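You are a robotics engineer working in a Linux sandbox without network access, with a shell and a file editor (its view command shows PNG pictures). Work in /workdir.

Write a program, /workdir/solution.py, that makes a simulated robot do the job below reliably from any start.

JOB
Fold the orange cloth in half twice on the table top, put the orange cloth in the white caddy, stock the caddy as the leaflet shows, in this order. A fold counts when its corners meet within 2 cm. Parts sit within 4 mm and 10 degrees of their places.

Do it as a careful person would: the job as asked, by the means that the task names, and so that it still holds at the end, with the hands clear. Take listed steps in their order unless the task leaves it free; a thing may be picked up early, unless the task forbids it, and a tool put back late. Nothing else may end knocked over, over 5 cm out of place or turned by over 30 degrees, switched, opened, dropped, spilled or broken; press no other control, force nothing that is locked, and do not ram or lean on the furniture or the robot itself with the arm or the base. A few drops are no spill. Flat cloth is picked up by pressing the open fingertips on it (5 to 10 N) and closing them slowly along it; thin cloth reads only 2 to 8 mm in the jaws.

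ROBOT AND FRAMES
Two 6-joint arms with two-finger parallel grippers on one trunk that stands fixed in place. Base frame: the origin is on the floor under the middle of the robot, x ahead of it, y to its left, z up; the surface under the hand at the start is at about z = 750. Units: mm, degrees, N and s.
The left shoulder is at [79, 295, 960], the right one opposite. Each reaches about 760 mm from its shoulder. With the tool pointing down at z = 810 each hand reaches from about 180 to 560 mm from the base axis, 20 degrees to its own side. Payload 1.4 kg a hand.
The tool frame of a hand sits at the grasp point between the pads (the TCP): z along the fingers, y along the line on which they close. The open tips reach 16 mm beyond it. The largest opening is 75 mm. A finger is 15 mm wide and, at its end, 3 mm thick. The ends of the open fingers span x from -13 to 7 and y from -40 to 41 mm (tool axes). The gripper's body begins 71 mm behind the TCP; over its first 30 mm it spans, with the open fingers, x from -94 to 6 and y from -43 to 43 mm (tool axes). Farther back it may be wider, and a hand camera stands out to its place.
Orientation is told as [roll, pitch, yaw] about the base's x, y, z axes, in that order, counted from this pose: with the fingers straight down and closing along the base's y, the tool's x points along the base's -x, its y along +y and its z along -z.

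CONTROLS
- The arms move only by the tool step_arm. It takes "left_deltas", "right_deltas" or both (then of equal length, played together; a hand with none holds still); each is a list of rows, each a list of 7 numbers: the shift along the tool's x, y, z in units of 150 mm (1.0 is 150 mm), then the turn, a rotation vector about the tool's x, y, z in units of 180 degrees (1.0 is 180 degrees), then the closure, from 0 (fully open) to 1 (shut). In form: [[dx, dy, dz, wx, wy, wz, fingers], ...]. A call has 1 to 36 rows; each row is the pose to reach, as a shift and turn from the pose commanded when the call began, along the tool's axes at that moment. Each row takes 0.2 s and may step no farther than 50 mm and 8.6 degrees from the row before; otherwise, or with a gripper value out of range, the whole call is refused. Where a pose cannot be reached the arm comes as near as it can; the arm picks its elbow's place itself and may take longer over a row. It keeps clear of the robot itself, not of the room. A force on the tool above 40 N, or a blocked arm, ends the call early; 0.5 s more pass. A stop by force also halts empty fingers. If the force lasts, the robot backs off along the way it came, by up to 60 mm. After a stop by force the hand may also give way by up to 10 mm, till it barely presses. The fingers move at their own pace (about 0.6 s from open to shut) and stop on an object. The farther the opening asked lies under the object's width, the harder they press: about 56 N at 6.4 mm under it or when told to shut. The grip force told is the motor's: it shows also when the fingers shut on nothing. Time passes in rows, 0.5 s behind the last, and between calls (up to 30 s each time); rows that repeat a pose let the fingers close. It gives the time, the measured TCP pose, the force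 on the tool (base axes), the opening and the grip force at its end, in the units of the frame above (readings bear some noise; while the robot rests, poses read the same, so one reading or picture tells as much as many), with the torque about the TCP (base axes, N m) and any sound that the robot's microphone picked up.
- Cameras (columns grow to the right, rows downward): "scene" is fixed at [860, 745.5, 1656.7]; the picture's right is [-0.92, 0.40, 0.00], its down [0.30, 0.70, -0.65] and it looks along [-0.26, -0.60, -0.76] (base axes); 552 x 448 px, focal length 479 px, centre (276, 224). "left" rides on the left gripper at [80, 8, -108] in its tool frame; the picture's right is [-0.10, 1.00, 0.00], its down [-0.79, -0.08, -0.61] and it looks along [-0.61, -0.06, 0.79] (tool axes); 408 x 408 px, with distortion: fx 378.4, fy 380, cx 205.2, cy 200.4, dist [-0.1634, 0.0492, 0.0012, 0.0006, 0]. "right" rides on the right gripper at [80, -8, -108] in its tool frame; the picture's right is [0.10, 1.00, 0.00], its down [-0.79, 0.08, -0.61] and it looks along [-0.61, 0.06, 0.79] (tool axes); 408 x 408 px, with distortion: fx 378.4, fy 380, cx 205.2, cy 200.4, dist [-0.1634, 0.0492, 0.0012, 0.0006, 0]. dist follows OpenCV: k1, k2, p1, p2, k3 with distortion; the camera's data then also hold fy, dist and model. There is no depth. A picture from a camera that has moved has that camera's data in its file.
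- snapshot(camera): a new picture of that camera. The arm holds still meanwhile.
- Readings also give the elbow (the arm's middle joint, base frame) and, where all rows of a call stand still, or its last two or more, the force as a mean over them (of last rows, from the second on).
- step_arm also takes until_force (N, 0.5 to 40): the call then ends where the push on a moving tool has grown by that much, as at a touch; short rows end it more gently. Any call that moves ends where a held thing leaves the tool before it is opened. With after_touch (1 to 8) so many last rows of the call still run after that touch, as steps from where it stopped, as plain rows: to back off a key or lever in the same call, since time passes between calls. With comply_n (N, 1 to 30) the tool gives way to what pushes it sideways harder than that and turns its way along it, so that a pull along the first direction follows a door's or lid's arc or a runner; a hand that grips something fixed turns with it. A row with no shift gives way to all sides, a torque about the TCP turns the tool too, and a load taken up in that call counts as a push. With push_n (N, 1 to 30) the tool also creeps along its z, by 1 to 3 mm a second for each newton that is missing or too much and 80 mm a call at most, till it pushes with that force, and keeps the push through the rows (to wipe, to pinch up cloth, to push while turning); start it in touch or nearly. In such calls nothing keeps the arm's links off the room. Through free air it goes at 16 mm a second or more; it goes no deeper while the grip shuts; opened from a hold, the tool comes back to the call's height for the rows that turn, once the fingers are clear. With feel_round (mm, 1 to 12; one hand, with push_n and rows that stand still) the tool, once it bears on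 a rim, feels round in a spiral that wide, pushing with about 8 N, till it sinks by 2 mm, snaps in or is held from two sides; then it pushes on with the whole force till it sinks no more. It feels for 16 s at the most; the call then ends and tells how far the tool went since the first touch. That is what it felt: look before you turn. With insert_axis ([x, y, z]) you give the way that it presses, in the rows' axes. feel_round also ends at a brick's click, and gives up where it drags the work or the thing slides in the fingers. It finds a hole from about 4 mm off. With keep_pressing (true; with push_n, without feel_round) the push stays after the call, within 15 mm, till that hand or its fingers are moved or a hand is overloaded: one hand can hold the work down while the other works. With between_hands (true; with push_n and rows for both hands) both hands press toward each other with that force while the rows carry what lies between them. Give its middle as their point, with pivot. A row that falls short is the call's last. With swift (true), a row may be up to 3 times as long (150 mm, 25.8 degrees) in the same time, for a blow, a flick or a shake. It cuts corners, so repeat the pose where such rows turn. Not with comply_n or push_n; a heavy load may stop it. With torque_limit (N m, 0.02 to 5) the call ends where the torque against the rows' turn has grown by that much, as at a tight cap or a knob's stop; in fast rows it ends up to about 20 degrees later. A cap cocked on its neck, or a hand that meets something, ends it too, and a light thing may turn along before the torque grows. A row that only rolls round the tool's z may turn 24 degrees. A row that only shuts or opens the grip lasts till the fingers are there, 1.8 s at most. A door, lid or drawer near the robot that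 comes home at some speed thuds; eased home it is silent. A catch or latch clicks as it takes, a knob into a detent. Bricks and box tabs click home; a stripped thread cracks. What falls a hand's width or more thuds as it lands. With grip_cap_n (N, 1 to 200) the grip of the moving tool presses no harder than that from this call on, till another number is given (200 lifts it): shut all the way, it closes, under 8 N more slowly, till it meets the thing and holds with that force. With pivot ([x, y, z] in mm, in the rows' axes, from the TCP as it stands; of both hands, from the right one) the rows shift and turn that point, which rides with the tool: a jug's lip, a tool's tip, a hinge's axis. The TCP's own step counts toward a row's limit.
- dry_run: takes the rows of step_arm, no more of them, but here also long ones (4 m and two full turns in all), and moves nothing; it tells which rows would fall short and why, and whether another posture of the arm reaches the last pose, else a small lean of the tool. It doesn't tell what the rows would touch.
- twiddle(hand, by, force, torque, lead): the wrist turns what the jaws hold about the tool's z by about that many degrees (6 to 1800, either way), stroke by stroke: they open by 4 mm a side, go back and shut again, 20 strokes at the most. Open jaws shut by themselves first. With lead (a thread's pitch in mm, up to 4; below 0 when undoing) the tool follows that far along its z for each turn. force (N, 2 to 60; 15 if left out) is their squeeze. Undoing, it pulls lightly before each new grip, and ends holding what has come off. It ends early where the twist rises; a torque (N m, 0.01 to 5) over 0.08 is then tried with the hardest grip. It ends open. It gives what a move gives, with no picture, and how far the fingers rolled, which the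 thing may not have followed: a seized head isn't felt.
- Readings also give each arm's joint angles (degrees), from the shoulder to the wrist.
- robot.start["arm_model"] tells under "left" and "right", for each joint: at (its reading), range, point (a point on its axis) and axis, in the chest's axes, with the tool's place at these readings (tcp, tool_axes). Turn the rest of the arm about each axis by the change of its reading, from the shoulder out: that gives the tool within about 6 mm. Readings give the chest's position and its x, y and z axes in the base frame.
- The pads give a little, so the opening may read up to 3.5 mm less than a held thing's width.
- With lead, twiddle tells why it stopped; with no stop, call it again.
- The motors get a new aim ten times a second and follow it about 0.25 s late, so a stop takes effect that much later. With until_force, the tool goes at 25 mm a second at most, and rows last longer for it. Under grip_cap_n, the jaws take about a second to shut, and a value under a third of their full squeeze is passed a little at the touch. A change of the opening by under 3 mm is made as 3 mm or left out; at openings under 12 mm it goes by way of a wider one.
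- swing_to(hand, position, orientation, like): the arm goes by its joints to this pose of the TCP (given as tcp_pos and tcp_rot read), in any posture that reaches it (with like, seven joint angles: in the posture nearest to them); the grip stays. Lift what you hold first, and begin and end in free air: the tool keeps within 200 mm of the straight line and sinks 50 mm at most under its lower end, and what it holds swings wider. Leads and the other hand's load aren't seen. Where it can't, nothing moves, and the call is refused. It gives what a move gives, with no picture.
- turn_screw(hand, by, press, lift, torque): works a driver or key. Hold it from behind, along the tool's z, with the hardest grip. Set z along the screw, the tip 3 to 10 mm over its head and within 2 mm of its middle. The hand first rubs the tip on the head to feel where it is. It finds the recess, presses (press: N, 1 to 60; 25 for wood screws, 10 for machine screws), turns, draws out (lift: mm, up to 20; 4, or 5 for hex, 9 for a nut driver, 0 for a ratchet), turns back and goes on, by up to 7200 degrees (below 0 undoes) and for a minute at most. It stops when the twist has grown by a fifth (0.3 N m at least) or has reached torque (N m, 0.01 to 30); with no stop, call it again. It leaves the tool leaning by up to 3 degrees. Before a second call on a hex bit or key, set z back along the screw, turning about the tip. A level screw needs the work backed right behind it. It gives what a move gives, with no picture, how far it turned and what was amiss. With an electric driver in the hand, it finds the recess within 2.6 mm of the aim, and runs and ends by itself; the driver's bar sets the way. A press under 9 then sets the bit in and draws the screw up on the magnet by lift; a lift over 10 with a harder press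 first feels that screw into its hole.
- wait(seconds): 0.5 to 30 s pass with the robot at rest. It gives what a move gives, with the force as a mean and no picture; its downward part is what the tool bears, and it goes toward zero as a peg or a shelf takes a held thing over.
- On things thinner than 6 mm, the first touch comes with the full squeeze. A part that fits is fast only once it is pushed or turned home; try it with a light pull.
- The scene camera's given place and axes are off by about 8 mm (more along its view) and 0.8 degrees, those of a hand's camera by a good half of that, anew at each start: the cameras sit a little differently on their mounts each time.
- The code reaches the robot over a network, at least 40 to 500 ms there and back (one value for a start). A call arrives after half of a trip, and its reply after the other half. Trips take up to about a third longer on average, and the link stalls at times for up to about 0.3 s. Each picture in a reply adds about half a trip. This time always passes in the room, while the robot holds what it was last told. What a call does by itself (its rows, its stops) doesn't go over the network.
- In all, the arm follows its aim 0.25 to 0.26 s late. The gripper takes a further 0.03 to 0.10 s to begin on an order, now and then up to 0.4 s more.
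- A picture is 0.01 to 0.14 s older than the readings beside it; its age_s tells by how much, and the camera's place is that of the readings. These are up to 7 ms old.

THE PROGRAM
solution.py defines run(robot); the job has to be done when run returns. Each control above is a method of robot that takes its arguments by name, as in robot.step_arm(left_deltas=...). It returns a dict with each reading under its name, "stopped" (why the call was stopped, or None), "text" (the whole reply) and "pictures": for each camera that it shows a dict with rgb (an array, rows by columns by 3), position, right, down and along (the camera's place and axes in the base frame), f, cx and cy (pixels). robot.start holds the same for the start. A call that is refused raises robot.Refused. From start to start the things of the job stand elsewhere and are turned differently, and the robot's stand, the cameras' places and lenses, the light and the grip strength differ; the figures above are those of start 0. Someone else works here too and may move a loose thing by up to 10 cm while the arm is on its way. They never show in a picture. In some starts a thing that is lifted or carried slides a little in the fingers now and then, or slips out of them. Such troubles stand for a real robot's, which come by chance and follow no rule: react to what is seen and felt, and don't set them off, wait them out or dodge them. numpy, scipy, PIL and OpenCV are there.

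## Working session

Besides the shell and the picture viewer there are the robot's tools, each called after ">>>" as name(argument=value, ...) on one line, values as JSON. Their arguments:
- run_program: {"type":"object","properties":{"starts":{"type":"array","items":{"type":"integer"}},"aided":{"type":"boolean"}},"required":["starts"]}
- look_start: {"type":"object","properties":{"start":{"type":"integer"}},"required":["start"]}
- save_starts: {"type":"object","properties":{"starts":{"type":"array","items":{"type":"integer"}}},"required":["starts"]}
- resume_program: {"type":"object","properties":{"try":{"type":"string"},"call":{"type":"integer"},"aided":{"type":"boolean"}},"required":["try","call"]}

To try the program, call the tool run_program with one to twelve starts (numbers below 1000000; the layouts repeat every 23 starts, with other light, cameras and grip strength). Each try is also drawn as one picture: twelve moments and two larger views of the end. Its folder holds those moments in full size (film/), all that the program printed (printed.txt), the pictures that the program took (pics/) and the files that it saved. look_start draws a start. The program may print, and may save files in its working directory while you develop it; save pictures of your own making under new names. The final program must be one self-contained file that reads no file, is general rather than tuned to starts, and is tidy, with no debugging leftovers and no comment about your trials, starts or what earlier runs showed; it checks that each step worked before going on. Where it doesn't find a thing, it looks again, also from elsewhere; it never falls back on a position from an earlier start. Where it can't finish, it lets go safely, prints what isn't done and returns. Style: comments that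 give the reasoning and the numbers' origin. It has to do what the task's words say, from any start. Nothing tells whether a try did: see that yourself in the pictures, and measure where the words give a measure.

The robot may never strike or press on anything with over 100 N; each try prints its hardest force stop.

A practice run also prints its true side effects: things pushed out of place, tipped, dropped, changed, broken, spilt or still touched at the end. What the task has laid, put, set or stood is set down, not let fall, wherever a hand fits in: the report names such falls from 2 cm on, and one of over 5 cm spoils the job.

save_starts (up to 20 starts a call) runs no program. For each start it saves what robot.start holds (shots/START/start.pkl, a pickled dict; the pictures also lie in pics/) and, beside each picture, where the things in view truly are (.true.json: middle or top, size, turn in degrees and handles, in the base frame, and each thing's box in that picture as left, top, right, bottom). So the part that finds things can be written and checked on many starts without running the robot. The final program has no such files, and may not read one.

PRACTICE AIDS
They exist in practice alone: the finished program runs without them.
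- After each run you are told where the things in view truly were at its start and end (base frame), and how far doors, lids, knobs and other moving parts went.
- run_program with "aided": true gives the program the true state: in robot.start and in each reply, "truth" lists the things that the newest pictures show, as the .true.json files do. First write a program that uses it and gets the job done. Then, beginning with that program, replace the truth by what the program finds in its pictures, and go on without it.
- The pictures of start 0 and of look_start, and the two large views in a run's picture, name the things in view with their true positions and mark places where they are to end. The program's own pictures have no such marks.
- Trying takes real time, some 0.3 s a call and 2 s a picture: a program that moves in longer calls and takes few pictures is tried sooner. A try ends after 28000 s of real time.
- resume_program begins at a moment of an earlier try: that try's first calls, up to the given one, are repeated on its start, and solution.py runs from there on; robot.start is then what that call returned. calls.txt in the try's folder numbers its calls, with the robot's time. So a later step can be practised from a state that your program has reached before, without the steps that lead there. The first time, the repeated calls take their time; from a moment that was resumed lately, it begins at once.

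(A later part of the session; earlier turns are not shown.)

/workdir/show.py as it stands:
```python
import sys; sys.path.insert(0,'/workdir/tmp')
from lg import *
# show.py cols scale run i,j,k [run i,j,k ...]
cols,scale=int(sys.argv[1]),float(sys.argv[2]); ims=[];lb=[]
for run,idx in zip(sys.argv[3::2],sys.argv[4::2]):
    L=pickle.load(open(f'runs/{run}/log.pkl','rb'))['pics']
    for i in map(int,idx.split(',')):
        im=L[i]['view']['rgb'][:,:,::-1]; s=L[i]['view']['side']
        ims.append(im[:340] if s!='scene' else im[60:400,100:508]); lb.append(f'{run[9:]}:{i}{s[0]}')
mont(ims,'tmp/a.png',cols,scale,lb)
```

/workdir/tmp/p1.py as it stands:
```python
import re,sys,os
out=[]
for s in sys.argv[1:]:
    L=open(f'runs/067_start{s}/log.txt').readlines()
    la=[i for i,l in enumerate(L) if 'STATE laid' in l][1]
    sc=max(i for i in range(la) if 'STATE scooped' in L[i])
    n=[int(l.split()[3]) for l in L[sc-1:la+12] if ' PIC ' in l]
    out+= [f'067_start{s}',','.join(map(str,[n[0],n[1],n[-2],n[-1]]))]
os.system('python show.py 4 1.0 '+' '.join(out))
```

```bash
cd /workdir; wc -l src/*.py; cat src/70_cloth.py
```

```text
   178 src/10_geometry.py
   226 src/20_arm.py
   198 src/25_shape.py
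   150 src/30_view.py
   132 src/40_caddy.py
   264 src/50_survey.py
   244 src/60_parts.py
   435 src/65_kit.py
   634 src/70_cloth.py
   247 src/80_stock.py
   117 src/90_run.py
  2825 total


# ------------------------------------------------------------------ seeing the cloth

CLOTH, LAYER = 246.0, 6.0    # its side and its thickness
LEFT, RIGHT, NEAR, FAR = -1, 1, -1, 1


def cloth_rim(view, room, top):
    """The outline of a cloth that is `top` high: points (x, y) in the room's frame, and their outward normals."""
    mask = cv2.morphologyEx(orange(view) * view.clear, cv2.MORPH_OPEN, np.ones((3, 3)))
    mask = cv2.morphologyEx(mask, cv2.MORPH_CLOSE, np.ones((11, 11))).astype(np.uint8)    # the dark gaps between layers
    contours = cv2.findContours(mask, cv2.RETR_EXTERNAL, cv2.CHAIN_APPROX_NONE)[0]
    rim = [np.zeros((0, 4))]

    def outward(points):
        return unit(np.roll(points, -5, 0) - np.roll(points, 5, 0)) @ vec((0, 1), (-1, 0))

    for contour in contours:
        if cv2.contourArea(contour) > max(300, 0.2 * max(map(cv2.contourArea, contours))):
            spots = contour[:, 0] + 0.5 * outward(contour[:, 0].astype(float))
            # The camera sees the foot of an edge that faces it, and the top of one that faces away.
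            foot, brink = [room.local(view.on_level(spots, TABLE_Z + z))[:, :2] for z in (2, top - 2)]
            normals = -outward(foot)
            facing = (normals * (room.local(view.pose[0])[:2] - foot)).sum(1) > 0
            rim.append(np.c_[np.where(facing[:, None], foot, brink), normals][view.shows(spots + 4 * outward(spots))])
    return np.hsplit(np.vstack(rim), 2)


def cloth_corner(rim, side, end=NEAR):
    """Where a side's edge and the near or far edge of an outline meet, or None."""
    points, normals = rim
    if len(points) < 30:
        return None
    tip = points[(points @ (side, end)).argmax()]
    lines = []
    for out in ((0, end), (side, 0)):
        on = points[(normals @ out > 0.8) & (abs(norm(points - tip) - 29) < 25)]
        if len(on) < 10 or norm(np.ptp(on, axis=0)) < 14:
            return None
        lines.append(cv2.fitLine(on.astype(np.float32), cv2.DIST_HUBER, 0.7, 0.01, 0.001).reshape(2, 2))
    (a, on_a), (b, on_b) = lines
    if abs(a @ b) > 0.6:
        return None
    corner = on_a + a * np.linalg.solve(np.c_[a, -b], on_b - on_a)[0]
    return corner.astype(float) if norm(corner - tip) < 20 else None


def along_rim(rim, corner, distance, reach):
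    """The point on the line of an outline's near edge at `distance` to the right of a corner, or None. The
    line is fitted to what lies within `reach` of that corner."""
    offsets = rim[0][rim[1][:, 1] < -0.8] - corner
    offsets = offsets[(abs(offsets[:, 1]) < 0.35 * abs(offsets[:, 0]) + 3) & (norm(offsets) < reach)]
    if len(offsets) < 20 or np.ptp(offsets[:, 0]) < 40:
        return None
    way = cv2.fitLine(offsets.astype(np.float32), cv2.DIST_HUBER, 0.7, 0.01, 0.001)[:2, 0]
    return corner + distance * way * np.sign(way[0])


# ------------------------------------------------------------------ folding the cloth

# Pinched up from the flat, the cloth comes with a pleat of any depth, too uncertain for corners that are to
# meet. So it is slid a little over the table's edge and taken by its faces. A finger needs 13 mm of it;
# from 20 mm on, it droops.
OVERHANG = 16.0
INSET = 22.0    # mm from a corner to the fingers that hold it, as a rule
# What so many layers read when squeezed. Less means a missed layer, more a curled edge or the table.
GAPS = {1: (1.8, 5), 2: (4.15, 6.8), 4: (7.4, 14)}
PRESS = 4.0     # N on the cloth, to slide it
CLOTH_LEFT = CADDY_HALF + 17    # where its left edge is to be: beside the caddy, far from the parts


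def laying_aim(slant):
    """How far inward of the lying corners the second fold's held ones are aimed. A steep hand drags the lying
    half out with it. The top layer ends 4 mm inward, and slips out by as much when the stack is bent in the hand."""
    return np.interp(slant, (45, 70), (-16, -5.5))


class Cloth:
    """Both folds bring the corners to the table's near edge, where a hand can take them again.
    A hand's `jaws` are (slant, lean, camera): see `axes`."""

    def __init__(self, kit):
        self.kit, self.survey, self.room = kit, kit.survey, kit.room
        self.hands = {LEFT: self.survey.arms["left"], RIGHT: self.survey.arms["right"]}
        self.layers = 1
        self.open_side = None    # where all four corners lie after the second fold
        self.corners = vec((CLOTH_LEFT, 0), (CLOTH_LEFT + CLOTH, 0))    # the near ones, left and right
        self.outline = None    # as last measured
        self.hooks = {}    # by arm: the held corner from the fingertips, as the cloth lay when it was taken
        self.turned_side = RIGHT    # the end that the second fold turns over
        self.inset = INSET
        self.thin_grips = self.thick_grips = 0    # how often, at this step, a layer was missed or the edge curled
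        self.raked = False    # whether the last scoop has drawn the cloth farther over the edge

    @property
    def top(self):
        return self.layers * LAYER

    @property
    def overhang(self):
        """The top layer may lie a little farther in, and must overhang too."""
        return OVERHANG + 3 * (self.layers > 1) + 3 * np.clip(self.thin_grips - self.thick_grips, -1, 2)

    def corner(self, side):
        return self.corners[(side + 1) // 2]

    def grip_spot(self, side):
        return self.corner(side) + unit(self.corner(-side) - self.corner(side)) * self.inset

    def tip(self, arm):
        return self.room.local(fingertips(arm))

    def past(self, view):
        """A view without the parts and the other hand."""
        other = self.room.other(self.survey.arms[view.side])
        return view.without(np.vstack([self.kit.balls(), body(other, other.pose, other.gap)]))

    def rim(self, view):
        return cloth_rim(self.past(view), self.room, self.top)

    def near_corners(self, rim):
        """By side, those that an outline shows. The second crease is a wide loop and makes no corner."""
        sides = (LEFT, RIGHT) if self.layers < 4 else (self.open_side,)
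        seen = {side: corner for side in sides if (corner := cloth_corner(rim, side)) is not None}
        if self.layers == 4 and seen:
            seen[-self.open_side] = along_rim(rim, seen[self.open_side], -self.open_side * CLOTH / 2, 80)
        return {side: corner for side, corner in seen.items() if corner is not None}

    def measure(self, depth=60):
        """Looks for the near corners and the outline up to `depth` mm in. It looks from before the edge,
        where the lowest layer, whose height is known, makes the outline; but steeply, as a stack's shaded face
        may be too dark to count as orange."""
        width = CLOTH / (2 if self.layers == 4 else 1)
        aims, found, views = self.corners, {}, []
        for attempt in range(6):
            points = self.room.at(*(aims[:, None] + grid((-20, 20), (-10, depth))).reshape(-1, 2).T)
            arms = sorted(self.kit.arms, key=lambda arm: norm(points.mean(0) - TURRET[arm.side]))
            self.room.park(arms[1])
            views.append(self.survey.look(arms[0], points, 130 + 0.85 * width + 40 * attempt, earlier=views,
                                          slope=self.layers * unit(self.room.frame[1] @ (0, min(0.1 * self.layers, 0.2), -1))))
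            self.survey.see_edge(views[-1])
            rim = self.rim(views[-1])
            found.update(self.near_corners(rim))
            if len(found) == 2 and abs(norm(found[RIGHT] - found[LEFT]) - width) < 25 + 10 * attempt:
                self.corners, self.outline = vec(found[LEFT], found[RIGHT]), rim[0]
                for corner in self.corners:
                    # A corner that hangs down seems to be at the edge. The far edge tells how much is missing.
                    far = rim[0][(rim[1][:, 1] > 0.8) & (abs(rim[0][:, 0] - corner[0]) < 70), 1]
                    if corner[1] < 8 and len(far) > 20 and 25 < corner[1] - far.max() + CLOTH / min(self.layers, 2) < 75:
                        corner[1] = far.max() - CLOTH / min(self.layers, 2)
                return
            # Look again where the cloth was seen, or farther along.
            aims = vec(*np.percentile(rim[0], (3, 97), axis=0)) if len(rim[0]) else aims + (150 * (-1) ** attempt, 50)
            aims[:, 1] = aims[:, 1].min()
        raise Trouble("the cloth's corners were not found")

    def has_moved(self, arm):
        """Whether a new picture misses the outline where it was."""
        view = self.past(self.survey.picture(arm))
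        view.clear = cv2.erode(view.clear, np.ones((15, 15)), borderValue=0)
        old = self.outline[self.outline[:, 1] > 0]    # what overhangs may droop, and looks different from each side
        steep = unit(view.pose[0] - self.room.at(*old.T))[:, 2] > 0.6
        old = old[view.shows(view.project(self.room.at(*old.T))) & steep][::3]
        new = np.vstack([self.rim(self.survey.update(view))[0], (0, 0)])
        return len(old) > 10 and np.median(norm(old[:, None] - new).min(1)) > 12 + self.top / 2

    def choose(self, options):
        """For one arm or both: of many ways, those that suit best together. An arm's ways are given as their
        costs and their stages, each stage as (poses by way and moment, gap, weight, names of what to ignore).
        Returns the total cost and the ways' numbers by arm."""
        best, balls, costs = {}, [], []
        for arm, (cost, *stages) in options.items():
            for poses, _, weight, *_ in stages:
                rooms = joint_room(arm.joints(poses))
                cost = cost + weight * (np.maximum(20 - rooms, 0) ** 2 / 500 + np.maximum(6 - rooms, 0) ** 2).sum((1, 2))
            tried = np.argsort(cost)[:250]
            for poses, gap, weight, *but in stages:
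                strains = self.room.strain(arm, chosen(poses, tried), gap, (self.room.other(arm).side, *but))
                cost[tried] += weight * strains.sum(1) / 3
            best[arm] = tried[np.argsort(cost[tried])[:25]]
            balls.append(np.hstack([body(arm, chosen(poses, best[arm]), gap)[..., len(FINGER_BALLS):, :]
                                    for poses, gap, *_ in stages]))
            costs.append(cost[best[arm]])
        total = costs[0]
        if len(options) == 2:
            total = costs[0][:, None] + costs[1] + [(crowding(one, balls[1]) ** 2).sum((1, 2)) / 3 for one in balls[0]]
        return total.min(), {arm: best[arm][i] for arm, i in zip(best, np.unravel_index(total.argmin(), total.shape))}

    def approach(self, poses, openings):
        if len(poses) == 1:
            self.room.park(self.room.other(next(iter(poses))))
        for number, arm in enumerate(sorted(poses, key=lambda arm: apart(arm.pose, poses[arm])[0])):
            self.room.travel(arm, poses[arm], opening=openings[arm], ask=number == 0)

    def drag(self, starts, ends):
        """Presses shut fingertips on the cloth at one or two places, and slides these to their ends."""
        turns = grid(range(-60, 61, 30), range(-10, 31, 10), range(-105, 106, 15))

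        def option(arm, i):
            points = self.room.at(*vec(starts[i], starts[i], ends[i]).T, self.top + vec(35, -4, -4))
            axes = tool(arm.bearing(points[1]) + turns[:, 0], turns[:, 1], turns[:, 2])
            return (turns[:, 1] / 25) ** 2 + (turns[:, 0] / 100) ** 2, (placed(points, axes[:, None]), 0, 1)

        teams = [self.kit.arms] if len(starts) == 2 else [[arm] for arm in self.kit.arms]
        teams = [{arm: option(arm, i) for i, arm in enumerate(team)} for team in teams]
        (_, numbers), team = min(((self.choose(team), team) for team in teams), key=lambda pair: pair[0][0])
        hovers, presses = [{arm: chosen(team[arm][1][0], (numbers[arm], moment)) for arm in team} for moment in (0, 1)]
        self.approach(hovers, dict.fromkeys(team, 0))
        if any(self.has_moved(arm) for arm in team):
            return
        glide({arm: [shifted(pose, 12 * Z), pose, arm.leaning(pose, FINGERTIPS, -PRESS * Z)]
               for arm, pose in presses.items()}, 45, free=False)
        shifts = {arm: self.room.at(*end) - self.room.at(*start) for arm, start, end in zip(team, starts, ends)}
        goals = {arm: fingertips(arm) + shift for arm, shift in shifts.items()}
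        # The soft arm lags by 10 to 20 mm. It is led on bit by bit, as too much overhang cannot be undone.
        glide({arm: [arm.leaning(placed(goals[arm], presses[arm][1]), FINGERTIPS, PRESS * (0.2 * unit(shift) - Z))]
               for arm, shift in shifts.items()}, 45, free=False)
        inward = self.room.frame[1][:, 1]
        for _ in range(6):
            rests = {arm: at_height(goals[arm] - fingertips(arm), 0) for arm in team}
            if max(abs(rest @ inward) for rest in rests.values()) < 1.6:
                break
            glide({arm: [shifted(arm.pose, 0.7 * rest + np.clip(rest @ inward, -1.5, 1.5) * inward)]
                   for arm, rest in rests.items()}, 30, free=False, onward=True)
        glide({arm: [arm.leaning(arm.pose, FINGERTIPS, -PRESS * Z)] for arm in team}, 60, free=False)
        glide({arm: [shifted(arm.pose, 10 * Z), shifted(arm.pose, 60 * Z)] for arm in team}, 70)

    def bring(self, sides):
        """Slides the cloth until it overhangs the edge at the sides that are to be taken."""
        taken = np.isin((LEFT, RIGHT), sides)
        for attempt in range(8):
            self.measure()
            along, width = unit(self.corners[1] - self.corners[0]), norm(self.corners[1] - self.corners[0])
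            if self.layers == 4:    # one hand is all that fits, and cannot turn it
                shares = vec(0.5)
                goals = self.corners + (max(CLOTH_LEFT - 12 - self.corners[0, 0], 0), -self.grip_spot(*sides)[1] - self.overhang)
            else:
                shares, goals = vec(0.15, 0.85), np.c_[CLOTH_LEFT + vec(0, width), np.where(taken, -self.overhang, -4)]
            off, slacks = abs(goals - self.corners), np.where(taken, 3.5, 10) + attempt * (1.5 if self.layers == 4 else 0.5)
            if not self.raked and (off[:, 1] < slacks).all() and off[:, 0].mean() < 10 + 5 * attempt:
                return
            # A corner that droops hides how far it overhangs, and a short slide leaves it hanging. So the cloth
            # is drawn back onto the table where it was raked out, or where the slides come to nothing.
            if self.raked or attempt == 3 and self.layers < 4:
                goals[taken, 1], self.raked = 15, False
            starts, ends = [corners[0] + np.outer(shares, corners[1] - corners[0]) for corners in (self.corners, goals)]
            inward = np.maximum(16 - np.minimum(starts, ends)[:, 1:], 25)    # the fingers stay over the table
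            self.drag(*[points + inward * (-way[1], way[0])
< truncated lines 263-428 >
...ys}, {arm: [self.jaws(arm.pose[1], cameras[arm])] for arm in ways}
        self.unhook()
        for row, share in enumerate(shares, 1):
            poses = {arm: self.jaw_pose(way[row, :3], way[row, 3], jaws[arm][0] - share * max(jaws[arm][0][0] - steepest, 0) * X)
                     for arm, way in ways.items()}
            wishes = {arm: (carried(pose, FINGERTIPS), pose[1]) for arm, pose in poses.items()}
            like = self.room.contrive(wishes, rows[row, 3], like)
            for arm, pose in like.items():
                jaws[arm].append(self.jaws(pose[1], cameras[arm]))
        self.trace(ways, jaws, 45, free=False)

    def above(self, takes, corners, middle, inward, up, slant=None):
        """A wish for `carry`: the held corners that far toward the middle, inward and up from the lying ones.
        `takes` gives by arm the side of its lying corner and its jaws."""
        return {arm: (np.r_[corners[side] + (-side * (abs(self.hooks[arm][0]) + middle), inward - self.hooks[arm][1]),
                            self.top + up], self.axes((slant or jaws[0], *jaws[1:]))) for arm, (side, jaws) in takes.items()}

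    def seek(self, takes, expected, looks):
        """The lying corners by side, as far as they are seen from the `looks` above their expected places."""
        seen, inferred = {}, {}
        for number, look in enumerate(looks):
            self.carry([self.above(takes, expected | inferred | seen, *look)], 70)
            rims = {side: self.rim_below(arm, jaws[2]) for arm, (side, jaws) in takes.items()}
            for side, rim in rims.items():
                corner = cloth_corner(rim, side)
                if corner is not None and norm(corner - expected[side]) < 55:
                    seen[side] = corner
            if len(seen) == 1 < len(takes):    # the other one lies along the edge, which may bow by a centimetre
                (side, corner), = seen.items()
                corner = along_rim([*map(np.vstack, zip(*rims.values()))], corner, -side * (CLOTH - 5), CLOTH)
                inferred = inferred if corner is None else {-side: corner}
            if len(seen) == len(takes) or inferred and number > 0:
                break
        return inferred | seen

    def lay(self, takes, corners, way):
        """Brings the held corners down on the lying ones and lets go."""
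        self.carry([self.above(takes, corners, *row) for row in way], 45)
        self.carry([self.above(takes, corners, *way[-1])], 45)    # the soft arm may have stayed short
        # The cloth would ride along on a flat finger, so that is tipped up at once.
        rows = (0, -4, 2, 20), (0, -16, 3, 48), (0, -38, 5, 48), (0, -52, 50, 48)
        self.let_go({arm: jaws[2] for arm, (_, jaws) in takes.items()}, rows, 32, (0.7, 1, 1, 1))
        self.layers, self.thin_grips, self.thick_grips = 2 * self.layers, 0, 0
        for side, place in corners.items():
            self.corner(side)[:] = place

    def first_fold(self):
        """The far corners are out of the hands' reach. So the cloth is lifted by its near ones and trailed
        onto the table, its far corners ending at the edge; then the held ones are brought back onto them."""
        # Rows (y, z, slant). Hung clear of the table, the cloth comes up over the edge taut and straight.
        way = vec((-12, 45, 27), (-45, 235, 27), (-45, 110, 27), (30, 100, 27), (100, 100, 27), (178, 110, 27),
                  (135, 85, 27), (70, 68, 20), (22, 15, 27))
        # The right end is laid nearer to the robot, where a hand has more freedom; but a part may be in its way.
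        self.layers = 2
        self.turned_side = LEFT if 1.5 * self.plan_turn(LEFT)[0] + 3 < self.plan_turn(RIGHT)[0] else RIGHT
        self.layers, self.inset = 1, INSET
        for attempt in range(5):
            self.bring((LEFT, RIGHT))
            options, choices = {}, {}
            for side, arm in self.hands.items():
                jaws, costs, scoop = self.scooping(side)
                points = np.c_[np.full(len(way), self.grip_spot(side)[0]), way[:, :2]]
                choices[arm], options[arm] = jaws, (costs, *scoop, self.carrying(points[2:], way[2:, 2], jaws))
            numbers = self.choose(options)[1]
            if self.scoop({arm: (side, choices[arm][numbers[arm]]) for side, arm in self.hands.items()}, attempt == 0):
                break
        else:
            raise Trouble("the cloth's corners could not be taken")
        takes = {arm: (side, np.r_[27, choices[arm][numbers[arm], 1:]]) for side, arm in self.hands.items()}
        xs = {side: self.tip(arm)[0] - side for side, arm in self.hands.items()}
        higher, expected = dict.fromkeys(xs, 0), {side: vec(self.corner(side)[0], 0) for side in xs}

        def trail(rows, speed):
            self.carry([{arm: ((xs[side], y, z + higher[side] * (y > 150)), self.axes(jaws))
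                         for arm, (side, jaws) in takes.items()} for y, z, _ in rows], speed)

        trail(way[:1], 60)
        trail(way[1:3], 110)
        trail(way[3:7], 85)
        for again in (True, True, False):
            seen = self.seek(takes, expected, [(0, 72, 66, 9), (0, 48, 62, 9), (0, 18, 50, 9)])
            # A corner that still overhangs droops, and looks nearer to the edge than it is: it is drawn farther in.
            ys = {side: seen[side][1] if side in seen else -20 for side in xs}
            if min(ys.values()) > -8 or not again:
                break
            higher = {side: higher[side] + np.clip(1.2 * (10 - ys[side]), 0, 35) for side in xs}
            trail(way[[6, 5, 6]], 85)
        # Turning an end over will shift its two layers by 12 mm inward and 8 mm along, and lifting the stack lets
        # its inner layers slip in by 8 mm; part of that is laid in the other way.
        # Let go, the corners come to lie 30 mm from the fingertips' place, square to the crease, 2 mm to the
        # right and 3 mm inward, the right one 6 mm. A far corner that has been trailed over 24 mm inward shows
        # that the fingers hold more cloth than was meant, which will stick out when it is laid.
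        lying = expected | seen
        surplus = {side: 0 if any(higher.values()) else 0.7 * max(corner[1] - 24, 0) for side, corner in lying.items()}
        shift = 3 * self.turned_side - 2 - 30 * unit(lying[RIGHT] - lying[LEFT])[1]
        aims = {side: corner + (shift, (7 if side == self.turned_side else -7) - 3 * (side == RIGHT) + surplus[side])
                for side, corner in lying.items()}
        # The crease rolls on as far as it is ever pulled, and not back: the first row is just taut.
        self.lay(takes, aims, [(0, 42, 62, 9), (0, 15, 22), (0, 8, 6)])
        if not self.corners_meet(29):    # the second fold shifts the layers, and can make up for a near miss
            self.layers = 1    # hung by the corners that stick out, it will be flat again
            raise Trouble("the first fold's corners do not meet")

    def corners_meet(self, excess=20):
        """Layers that are 2 cm apart make the outline about as much larger than the folded cloth. It is seen a
        few mm too large in any case, and too small where a hand hides it."""
        self.measure(140)
        sides = np.sort(cv2.minAreaRect(self.outline.astype(np.float32))[1])
        return (sides < (CLOTH / 2 + excess, CLOTH * 2 / self.layers + excess + 12 * (self.layers == 2))).all()

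    def turning(self, side, jaws, slants):
        """The fingertips' points, and the axes for these jaws and laying slants, that turn this side's end over.
        The hand turns with the cloth and only bends it; a twist would swing the lying half round."""
        shares = np.arange(1, 7) / 8
        start, end = np.r_[self.grip_spot(side) + (0, OVERHANG), 8], np.r_[self.grip_spot(-side) + (0, OVERHANG), 40]
        # The fingers go round the crease, a little within the length of the end that they hold.
        points = start + np.outer(0.5 - 0.5 * np.cos(np.pi * shares), end - start)
        points[:, 2] += (97 - self.inset) * np.sin(np.pi * shares)
        points[:, 1] += (0, 0, 5, 15, 25, 35)
        rolled = self.room.frame[1] @ about(Y, -side * 180 * shares) @ self.room.frame[1].T
        bent = jaws[..., None, :] + (180 - slants - jaws[..., 0])[..., None, None] * shares[:, None] * X
        return points, rolled @ self.axes(bent)

    def laying_height(self, jaws):
        """Of the fingertips over the lying cloth: 8 mm, or what a leaning finger needs to keep its heel (the
        outermost of FINGER_BALLS) off the table."""
        up = self.axes(jaws)[..., 2, :]
        heel = up @ (vec(-92, 0, -61) - FINGERTIPS) - 14 * abs(up[..., 1]) - 12
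        return np.maximum(8, 5 - heel - self.top)

    def rolling(self, side):
        """Plans to turn the end at this side over onto the other. Returns the cost, the arm, the jaws that take
        the end and those that lay it. The steeper these are, the less flat the end comes to lie."""
        jaws, costs, scoop = self.scooping(side, (-side,))    # the camera passes under the hand
        number, slants = grid(range(len(jaws)), range(30, 71, 5)).astype(int).T
        skew = heading(self.corners[1] - self.corners[0])
        laying = np.c_[slants, np.clip(-jaws[number, 1] - 2 * skew, -42, 42), -jaws[number, 2]]
        heights = self.laying_height(laying)
        costs = costs[number] + ((70 - slants) / 7) ** 2 + (heights / 12) ** 2
        points = np.r_[self.grip_spot(-side), self.top] + vec((0, 16, 0), (0, -28, 0), (0, 52, 40)) + heights[:, None, None] * Z
        points[:, 0, 1] += laying_aim(slants)
        over, axes = self.turning(side, jaws[number], slants)
        stages = (*[(chosen(poses, number), *rest) for poses, *rest in scoop],
                  (placed(self.room.at(*over.T), axes), 8, 0.3, "beam"),    # a slight lean lifts the camera over that
                  self.carrying(points, np.minimum(slants[:, None], (90, 32, 25)), laying))
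        cost, numbers = min((self.choose({arm: (costs, *stages)}) for arm in self.kit.arms), key=lambda pair: pair[0])
        (arm, best), = numbers.items()
        return cost, arm, jaws[number[best]], laying[best]

    def plan_turn(self, side):
        """Where the robot's body or a part is in the hand's way, the end is taken farther from its corner."""
        plans = {}
        for inset in (INSET, INSET + 9, INSET + 18):
            self.inset = inset
            plans[inset] = self.rolling(side)
        self.inset = min(plans, key=lambda inset: plans[inset][0] * (1 + (inset - INSET) / 40) + (inset - INSET) / 2)
        return plans[self.inset]

    def second_fold(self):
        """One hand takes an end by its two corners and turns it over onto the other end."""
        side = self.turned_side
        for attempt in range(5):
            self.bring((side,))
            _, arm, jaws, laying = self.plan_turn(side)
            if self.scoop({arm: (side, jaws)}, attempt == 0):
                break
        else:
            raise Trouble("the folded cloth's end could not be taken")
        self.hooks[arm][1] = -OVERHANG    # two layers shift in the closing jaws by more than their measure varies
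        self.carry([{arm: wish} for wish in zip(*self.turning(side, jaws, laying[0]))], 75)
        # The end's far corner hangs down and sticks where it first touches. So the end is carried 45 mm too far
        # inward, and trailed back into place.
        takes, expected = {arm: (-side, laying)}, {-side: self.corner(-side) - (8 * side, 0)}
        seen = self.seek(takes, expected, [(10, 32, 50, 25), (10, 38, 55, 10), (25, 28, 55, 15)])
        # Let go from higher up, the end falls back toward the edge. Held farther from its corner, it lands farther in.
        up = self.laying_height(laying)
        last = vec(-1, laying_aim(laying[0]) + 1.1 * (up - 8) - 0.3 * (self.inset - INSET), up)
        self.lay(takes, expected | seen, [(last[0] + 3, max(13, last[1] + 12), up + 19, (laying[0] + 25) / 2), last])
        self.corner(side)[:] = self.corner(-side) + (side * CLOTH / 2, 0)
        self.open_side = -side

    def put_in(self):
        """Takes the folded cloth by its near edge and lays it in the caddy's tray."""
        side, self.inset = self.open_side, 45    # four layers hang straight only if held near the middle
        # It is laid in the tray's middle if a hand reaches that. Rows (y, z, slant) from there: once the hanging
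        # edge touches, the hand moves back well ahead of it, or the lower half would fold under. A flat hand
        # bends the layers least, and so shifts them least. It comes down as far as the tray's wall lets it, since
        # the lowest layer sags to both sides of the finger and would keep that ridge.
        places = self.room.local(carried(self.survey.caddy, grid(vec(0, 20, 40) + 16 * side, [-43], [TRAY_FLOOR])))
        way = np.c_[np.zeros(6), vec((83, 134, 50), (80, 100, 55), (45, 84, 60), (15, 55, 62), (2, 25, 62), (0, 13, 57))]
        for attempt in range(5):
            self.bring((side,))
            jaws, costs, scoop = self.scooping(side)
            number, place = grid(range(len(jaws)), range(len(places))).astype(int).T
            stages = (*[(chosen(poses, number), *rest) for poses, *rest in scoop],
                      self.carrying(places[place, None] + way[1::4, :3], way[1::4, 3], jaws[number]))
            (arm, best), = min((self.choose({arm: (costs[number] + 0.3 * place, *stages)}) for arm in self.kit.arms),
                               key=lambda pair: pair[0])[1].items()
            jaws, place = jaws[number[best]], places[place[best]]
            if self.scoop({arm: (side, jaws)}, attempt == 0):
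                break
        else:
            raise Trouble("the folded cloth could not be taken")
        x = self.tip(arm)[0]
        self.carry([{arm: (point, self.axes(jaws))} for point in ((x, 2, 45), (x, 10, 135))], 70)
        for rows, speed in ((way[:1], 110), (way[1:], 55)):
            self.carry([{arm: (place + row[:3], self.axes((row[3], *jaws[1:])))} for row in rows], speed)
        # Drawn straight back, the finger would take the lowest layer along. On a slant toward the corners, it smooths it.
        rows = (2 * side, -1, 0, 22), (14 * side, -12, 1, 40), (24 * side, -28, 8, 48), (24 * side, -45, 55, 48)
        self.let_go({arm: jaws[2]}, rows, 45, (0.1, 0.35, 0.6, 1))

    def is_in(self):
        """Whether the cloth's outline lies within the tray. From now on the hands keep clear of it there."""
        view = self.survey.look(self.hands[LEFT], self.survey.caddy_corners(), 320)
        self.survey.see_caddy(view, 30)
        rim = self.room.at(*self.rim(view)[0].T, TRAY_RIM)
        self.room.things["cloth"] = np.c_[rim, np.full(len(rim), 6)][::12]
        x, y, _ = ((rim - self.survey.caddy[0]) @ self.survey.caddy[1]).T
        inside = (abs(x) < CADDY_HALF + 8) & (y > TRAY_BACK - 8) & (y < BLOCK_FRONT + 12)
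        return inside.sum() > max(100, 0.9 * len(rim))
```

```bash
cd /workdir; cat exp/p1.py; cat tmp/ends.py; cat mk.sh; cat fakeall.sh
```

```text
import re
_ST=int((re.search(r'start(\d+)',os.getcwd()) or [0,0])[1])
BASE=((0,83,134,50),(0,80,100,55),(0,45,84,60),(0,15,55,62),(0,2,25,62),(0,0,13,57))
def TAUT(x): return ((x,95,134,50),(x,92,100,55),(x,62,84,60),(0.9*x,36,55,62),(0.3*x,12,25,62),(0,0,13,57))
EX0=(((2,-1,0,22),(14,-12,1,40),(24,-28,8,48),(24,-45,55,48)),45,(0.1,0.35,0.6,1))
EX1=(((0,0,0,26),(0,0,0,44),(14,-12,1,48),(24,-28,8,48),(24,-45,55,48)),45,(0,0.1,0.35,0.6,1))
VAR=dict(A=(45,BASE,EX0),B=(45,TAUT(0),EX0),C=(45,TAUT(20),EX1),D=(32,TAUT(0),EX1),E=(32,TAUT(15),EX0),F=(22,TAUT(0),EX1))
ORDER=dict(zip((2739,2740,2745,2754,2714,2715,2727,2720,2730,2733,2726,2757),
 ('ADC','BED','CFE','DAF','EBC','FCD','AEB','BDE','CAD','DFC','ECD','FBE')))
def one(self,name,tray):
    inset,way,(rows,steep,shares)=VAR[name]; way=vec(*way)
    side,self.inset=self.open_side,inset; way[:,0]*=side
    self.thin_grips=self.thick_grips=0
    log('VARIANT',name,'tray' if tray else 'table',side)
    if tray: places=self.room.local(carried(self.survey.caddy,grid(vec(0,20,40)+(61-inset)*side,[-43 if name=='A' else -52],[TRAY_FLOOR])))
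    for attempt in range(4):
        self.bring((side,))
        if not tray: places=vec((max(self.grip_spot(side)[0],172+inset),34,0))
        jaws,costs,scoop=self.scooping(side)
        number,place=grid(range(len(jaws)),range(len(places))).astype(int).T
        stages=(*[(chosen(poses,number),*rest) for poses,*rest in scoop],self.carrying(places[place,None]+way[1::4,:3],way[1::4,3],jaws[number]))
        (arm,best),=min((self.choose({arm:(costs[number]+0.3*place,*stages)}) for arm in self.kit.arms),key=lambda pair:pair[0])[1].items()
        jaws,place=jaws[number[best]],places[place[best]]
        if self.scoop({arm:(side,jaws)},False): break
    else: raise Trouble("the folded cloth could not be taken")
    x=self.tip(arm)[0]
    self.carry([{arm:(point,self.axes(jaws))} for point in ((x,2,45),(x,10,135))],70)
    for r,speed in ((way[:1],110),(way[1:],55)):
        self.carry([{arm:(place+row[:3],self.axes((row[3],*jaws[1:])))} for row in r],speed)
    self.let_go({arm:jaws[2]},vec(*rows)*(side,1,1,1),steep,shares)
    self.corners=self.corners+(place[0]-x,30)
    say(name,GG(6))
def work(s):
    s.attempt(s.survey.begin,tries=2); s.attempt(s.kit.begin,tries=2); s.clear_cloth()
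    cloth,room=s.cloth,s.room
    room.berth,room.boxes["board"]=8,[box(room.frame,(420,TABLE_END),(5,260),(0,BOARD))]
    s.attempt(cloth.first_fold,tries=2); s.attempt(cloth.second_fold,tries=2); say('F2',GG(6))
    names=ORDER.get(_ST,'ACF')
    for name in names[:2]:
        if NOW['t']<400: one(cloth,name,False)
    one(cloth,names[2],True)
    s.survey.look(cloth.hands[LEFT],s.survey.caddy_corners(),320); log('STATE in',TS())
Job.work=work
Job.withdraw=lambda s:None
NOW['cap']=560
import numpy as np
D={
2739:([[621,280,761],[634,264,758],[642,271,757],[624,282,775]],(721,262,-138)),
2740:([[744,215,758],[724,234,757],[726,234,766],[718,217,757]],(727,138,-136)),
2741:([[709,250,762],[705,260,767],[697,257,773],[702,256,757]],(691,163,-138)),
2744:([[754,393,763],[754,395,768],[742,392,773],[758,394,757]],(762,322,-135)),
2745:([[724,290,762],[717,303,765],[711,298,772],[725,290,757]],(723,208,-135)),
2746:([[736,292,757],[731,307,757],[721,303,767],[719,274,757]],(725,220,-134)),
2748:([[728,282,760],[733,293,764],[718,288,770],[739,276,757]],(714,198,-137)),
2751:([[730,361,762],[732,370,766],[720,362,773],[734,359,757]],(725,280,-136)),
2752:([[733,291,762],[730,293,768],[736,293,773],[735,291,757]],(725,204,-137)),
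2754:([[460,279,762],[438,273,763],[439,275,769],[459,276,757]],(517,202,-91)),
2755:([[710,237,765],[695,250,774],[704,244,779],[685,239,757]],(690,157,-139)),
2757:([[427,662,760],[425,674,763],[408,658,767],[438,660,757]],(468,606,-92)),
}
for s,(P,c) in D.items():
    P=np.array(P,float); a=np.radians(c[2]); ex=np.array([np.cos(a),np.sin(a)]); ey=np.array([-ex[1],ex[0]])
    L=np.c_[(P[:,:2]-c[:2])@ex,(P[:,:2]-c[:2])@ey,P[:,2]-750]
    d=np.linalg.norm(L[:,None,:2]-L[:,:2],axis=-1)
    print(s,s%23,L.round().astype(int).tolist(),'max',round(d.max()),[round(d[i,j]) for i in range(4) for j in range(i+1,4)])
#!/bin/bash
# mk.sh [exp/file.py] : tmp/sol.py = all modules + debug helpers (+ experiment); tmp/lib.py = modules alone
cat src/*.py > tmp/lib.py
cat src/*.py exp/dbg.py exp/hooks.py $@ exp/tail.py > tmp/sol.py
#!/bin/bash
# every layout in its own process, two at a time
echo "$@" | tr ' ' '\n' | xargs -P2 -I{} sh -c 'python fake.py {} 2>&1 | sed "s/\[[0-9, ]*\]//g" | tr "\n" " " | cut -c1-420'
```

```bash
cd /workdir; sed -n 236,412p src/70_cloth.py
```

```text
                shares = vec(0.5)
                goals = self.corners + (max(CLOTH_LEFT - 12 - self.corners[0, 0], 0), -self.grip_spot(*sides)[1] - self.overhang)
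            else:
                shares, goals = vec(0.15, 0.85), np.c_[CLOTH_LEFT + vec(0, width), np.where(taken, -self.overhang, -4)]
            off, slacks = abs(goals - self.corners), np.where(taken, 3.5, 10) + attempt * (1.5 if self.layers == 4 else 0.5)
            if not self.raked and (off[:, 1] < slacks).all() and off[:, 0].mean() < 10 + 5 * attempt:
                return
            # A corner that droops hides how far it overhangs, and a short slide leaves it hanging. So the cloth
            # is drawn back onto the table where it was raked out, or where the slides come to nothing.
            if self.raked or attempt == 3 and self.layers < 4:
                goals[taken, 1], self.raked = 15, False
            starts, ends = [corners[0] + np.outer(shares, corners[1] - corners[0]) for corners in (self.corners, goals)]
            inward = np.maximum(16 - np.minimum(starts, ends)[:, 1:], 25)    # the fingers stay over the table
            self.drag(*[points + inward * (-way[1], way[0])
                        for points, way in ((starts, along), (ends, unit(goals[1] - goals[0])))])
        raise Trouble("the cloth could not be slid to the table's edge")

    def axes(self, jaws):
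        """Tool axes with one finger above the other: they point into the table, `slant` degrees from the
        vertical, and `lean` to the right along their pads. The `camera` is on that side of them."""
        slant, lean, camera = np.moveaxis(np.asarray(jaws, float), -1, 0)
        return self.room.frame[1] @ about(X, slant) @ about(-Y, lean) @ about(Z, 90 + 90 * camera) @ FINGERS_DOWN

    def jaws(self, axes, camera):
        """The reverse of `axes`. A roll of the fingers shows as a camera's side that is not quite whole."""
        slant, lean, roll = Rotation.from_matrix(self.room.frame[1].T @ axes @ FINGERS_DOWN).as_euler("XYZ", degrees=True)
        return vec(slant, -lean, camera + wrap(roll - 90 - 90 * camera) / 90)

    def jaw_pose(self, points, gaps, jaws):
        """The poses that bring the lower fingertip to points in the room's frame."""
        axes = self.axes(jaws)
        anchors = FINGERTIPS + (np.sign(jaws[..., 2]) * gaps / 2)[..., None] * Y
        return placed(carried(self.room.frame, points), axes, anchors)

    @property
    def headroom(self):
        """How high the upper finger stays: the creases are loops, and raise the layers near them."""
        return 1.25 * self.top + 7

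    def scoop_way(self, side, slant):
        """Rows (x, y, z, gap) for the lower fingertip: from above, down past the overhang, in under it, up, and
        only then to the table's edge. The upper one stays off the cloth to the last, or it would rake more in;
        on the way up it keeps 8 mm more, by which an outstretched arm may lag."""
        rise = np.sin(np.radians(slant))[..., None]
        low = -np.minimum(22, FULL_GAP * rise - self.headroom + 2)
        ys = np.r_[[-self.overhang - 15] * 3, -11, -9, -8, -2, -2]
        zs = np.where(np.isin(np.arange(8), (2, 3)), low, vec(60, 15, 0, 0, -8, 3, 5, 5))
        uppers = self.headroom + vec(0, 0, 0, 0, 8, 8, 8, 0)
        gaps = np.clip((uppers - np.where(np.arange(8) < 2, low, zs)) / rise, 12, FULL_GAP)
        return np.stack(np.broadcast_arrays(self.grip_spot(side)[0], ys, zs, gaps), -1)

    def scooping(self, side, cameras=(LEFT, RIGHT)):
        """All jaws worth trying for a scoop at this side, how ill they suit it, and its stages for `choose`."""
        jaws = grid(range(25, 56, 5), range(-50, 51, 10), cameras)
        jaws = jaws[FULL_GAP * np.sin(np.radians(jaws[:, 0])) > self.headroom + 10]
        way = self.scoop_way(side, jaws[:, 0])[:, [0, 2, 3, 6], :3]
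        costs = ((jaws[:, 0] - 38 - self.top / 2) / 15) ** 2 + (jaws[:, 1] / 40) ** 4
        return jaws, costs, [(self.jaw_pose(way[:, :3], 70, jaws[:, None]), 70, 1),
                             (self.jaw_pose(way[:, 3:], 30, jaws[:, None]), 30, 1),
                             (self.jaw_pose(way[:, 3:], 4, jaws[:, None]), 4, 1)]

    def carrying(self, points, slants, jaws):
        """The stage for `choose` in which shut jaws are at these points and slants. It weighs less, for
        `carry` can lean them."""
        jaws = np.stack(np.broadcast_arrays(slants, jaws[:, 1:2], jaws[:, 2:]), -1)
        return self.jaw_pose(points, 0, jaws), 8, 0.7

    def trace(self, ways, jaws, speed, free=True):
        """Takes each lower fingertip through its rows (x, y, z, gap), the fingers in step with the arm. Its
        jaws are the same throughout, or given for each row."""
        ways = {arm: np.c_[way, np.broadcast_to(jaws[arm], (len(way), 3))] for arm, way in ways.items()}
        steps = abs(np.diff([*ways.values()], axis=1))
        spans = np.max([norm(steps[..., :3]), steps[..., 3] / 3, norm(steps[..., 4:6])], (0, 1))
        marks = np.r_[0, np.cumsum(np.ceil(spans / (0.2 * speed)))]
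        where = np.r_[1:marks[-1] + 1, marks[-1]]
        paths, openings = {}, {}
        for arm, way in ways.items():
            rows = np.stack([np.interp(where, marks, column) for column in way.T], 1)
            paths[arm] = list(zip(*self.jaw_pose(rows[:, :3], rows[:, 3], rows[:, 4:])))
            openings[arm] = np.interp(where - 1, marks, way[:, 3])    # the arm follows a row later than they do
        stopped = drive(paths, free, openings=openings)
        if stopped and "left the tool" in stopped:    # the cloth has only brushed both fingers in passing
            stopped = drive({arm: path[-1:] for arm, path in paths.items()}, free,
                            openings={arm: way[-1:, 3] for arm, way in ways.items()})
        return stopped

    def closing(self, arm, way, jaws):
        """The rows that end a scoop. A hand that has stayed too low is raised first. Then the lower finger lifts
        a stack against the upper one, which would otherwise rake its top layer outward."""
        wanted = carried(self.jaw_pose(way[-1, :3], way[-2, 3], jaws), FINGERTIPS)
        lag = vec(0, 0, 0.6 * max(wanted[2] - fingertips(arm)[2], 0), 0)
        lift = (0, 0, 2, 0) + (self.top - LAYER) * vec(0, 0.25, 1, 0)
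        return np.vstack([way[-2], way[-2] + lag, way[-1] + lag, way[-1] * (1, 1, 1, 0) + lift + lag / 2])

    def scoop(self, takes, wary):
        """Takes the near edge by its faces; `takes` gives (side, jaws) by arm. Returns whether all are held.
        A close look refines the corners. If it disagrees with their measure, a `wary` hand does not try."""
        jaws = {arm: one for arm, (_, one) in takes.items()}

        def ways():
            return {arm: self.scoop_way(side, one[0]) for arm, (side, one) in takes.items()}

        self.approach({arm: self.jaw_pose(way[0, :3], way[0, 3], jaws[arm]) for arm, way in ways().items()},
                      {arm: way[0, 3] for arm, way in ways().items()})
        for arm, (side, _) in takes.items():
            view, measured, wanted = self.survey.picture(arm), self.corners.copy(), (self.grip_spot(side)[0], -self.overhang)
            self.survey.see_edge(view, 8, 1)
            seen = self.near_corners(self.rim(view))
            for one in seen if self.layers == 4 else {side} & set(seen):
                self.corner(one)[:] = seen[one]
            if side not in seen or (abs(self.grip_spot(side) - wanted) > (15, 8)).any():
                self.corners = measured
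                if wary and side in seen or self.has_moved(arm):
                    return False
        stopped = (self.trace({arm: way[:3] for arm, way in ways().items()}, jaws, 80)
                   or self.trace({arm: way[2:-1] for arm, way in ways().items()}, jaws, 35))
        if not stopped:
            self.trace({arm: self.closing(arm, way, jaws[arm]) for arm, way in ways().items()}, jaws, 30, free=False)
            grip({arm: [0, 0] for arm in takes}, grip_cap_n=200)
        gaps = vec(*[arm.gap for arm in takes])
        thin = not stopped and gaps.min() < GAPS[self.layers][0] - 0.25 * self.thin_grips
        thick = not stopped and gaps.max() > GAPS[self.layers][1] + 0.4 * self.thick_grips
        self.thin_grips, self.thick_grips = self.thin_grips + thin, self.thick_grips + thick
        self.raked = thick and self.layers < 4
        if not (stopped or thin or thick):
            for arm, (side, _) in takes.items():
                self.hooks[arm] = vec(self.corner(side)[0], self.grip_spot(side)[1]) - self.tip(arm)[:2]
                arm.load = vec((*FINGERTIPS, 3))
            return True
        self.trace({arm: np.vstack([np.r_[self.tip(arm), arm.gap], way[-1:0:-1]]) for arm, way in ways().items()}, jaws, 50)
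        return False

    def lead(self, wishes, speed):
        """Takes the holding hands' fingertips through (point, axes) by arm, leaning them where they must."""
        like, ways = {arm: arm.pose for arm in self.hooks}, {arm: [] for arm in self.hooks}
        last = {arm: (fingertips(arm), arm.pose[1]) for arm in self.hooks}
        for wish in wishes:
            wish = {arm: (self.room.at(*point), axes) for arm, (point, axes) in wish.items()}
            steps = int(max(apart(last[arm], wish[arm])[0] for arm in wish) / 45) + 1
            for step in range(1, steps + 1):
                like = self.room.contrive({arm: blend(last[arm], wish[arm], step / steps) for arm in wish}, 4, like)
                for arm, pose in like.items():
                    ways[arm].append(pose)
            last = wish
        return glide(ways, speed)

    def carry(self, wishes, speed):
        stopped = self.lead(wishes, speed) and self.lead(wishes[-1:], speed / 2)
        if stopped or min(arm.gap for arm in self.hooks) < 1:
            raise Trouble(f"the cloth could not be carried: {stopped or 'it slipped out'}")

    def after_trouble(self):
        """Lays down near the edge what the hands still hold."""
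        arms = list(self.hooks)
        if arms:
            self.lead([{arm: ((max(self.tip(arm)[0], CLOTH_LEFT), 0, self.top + 12), arm.pose[1]) for arm in arms}], 60)
            grip({arm: [40] * 2 for arm in arms})
            self.unhook()
            glide({arm: [backed(arm.pose, 45), shifted(backed(arm.pose, 45), 30 * Z)] for arm in arms}, 60)

    def unhook(self):
        for arm in self.hooks:
            arm.load = NO_LOAD
        self.hooks = {}

    def rim_below(self, arm, camera):
        """The outline of what lies under a hand that holds the cloth, which hides all beyond its lower finger."""
        view = self.survey.picture(arm)
        self.survey.see_edge(view, 8, 1)
        a, b = view.project(carried(arm.pose, vec((0, 16 * camera, 200), (0, 16 * camera, -20))))
        beside = (np.dstack(np.meshgrid(*map(np.arange, view.size))) - a) @ vec(b[1] - a[1], a[0] - b[0]) * camera > 0
        view.clear = view.clear * beside
        return self.rim(view)

    def let_go(self, cameras, rows, steepest, shares):
        """Draws the lower fingers out from under the laid edge, by rows (x, y, z, gap) that count from where they
        are; wide open, the upper ones stay off it. Each row has its share of a turn to the `steepest` slant."""
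```

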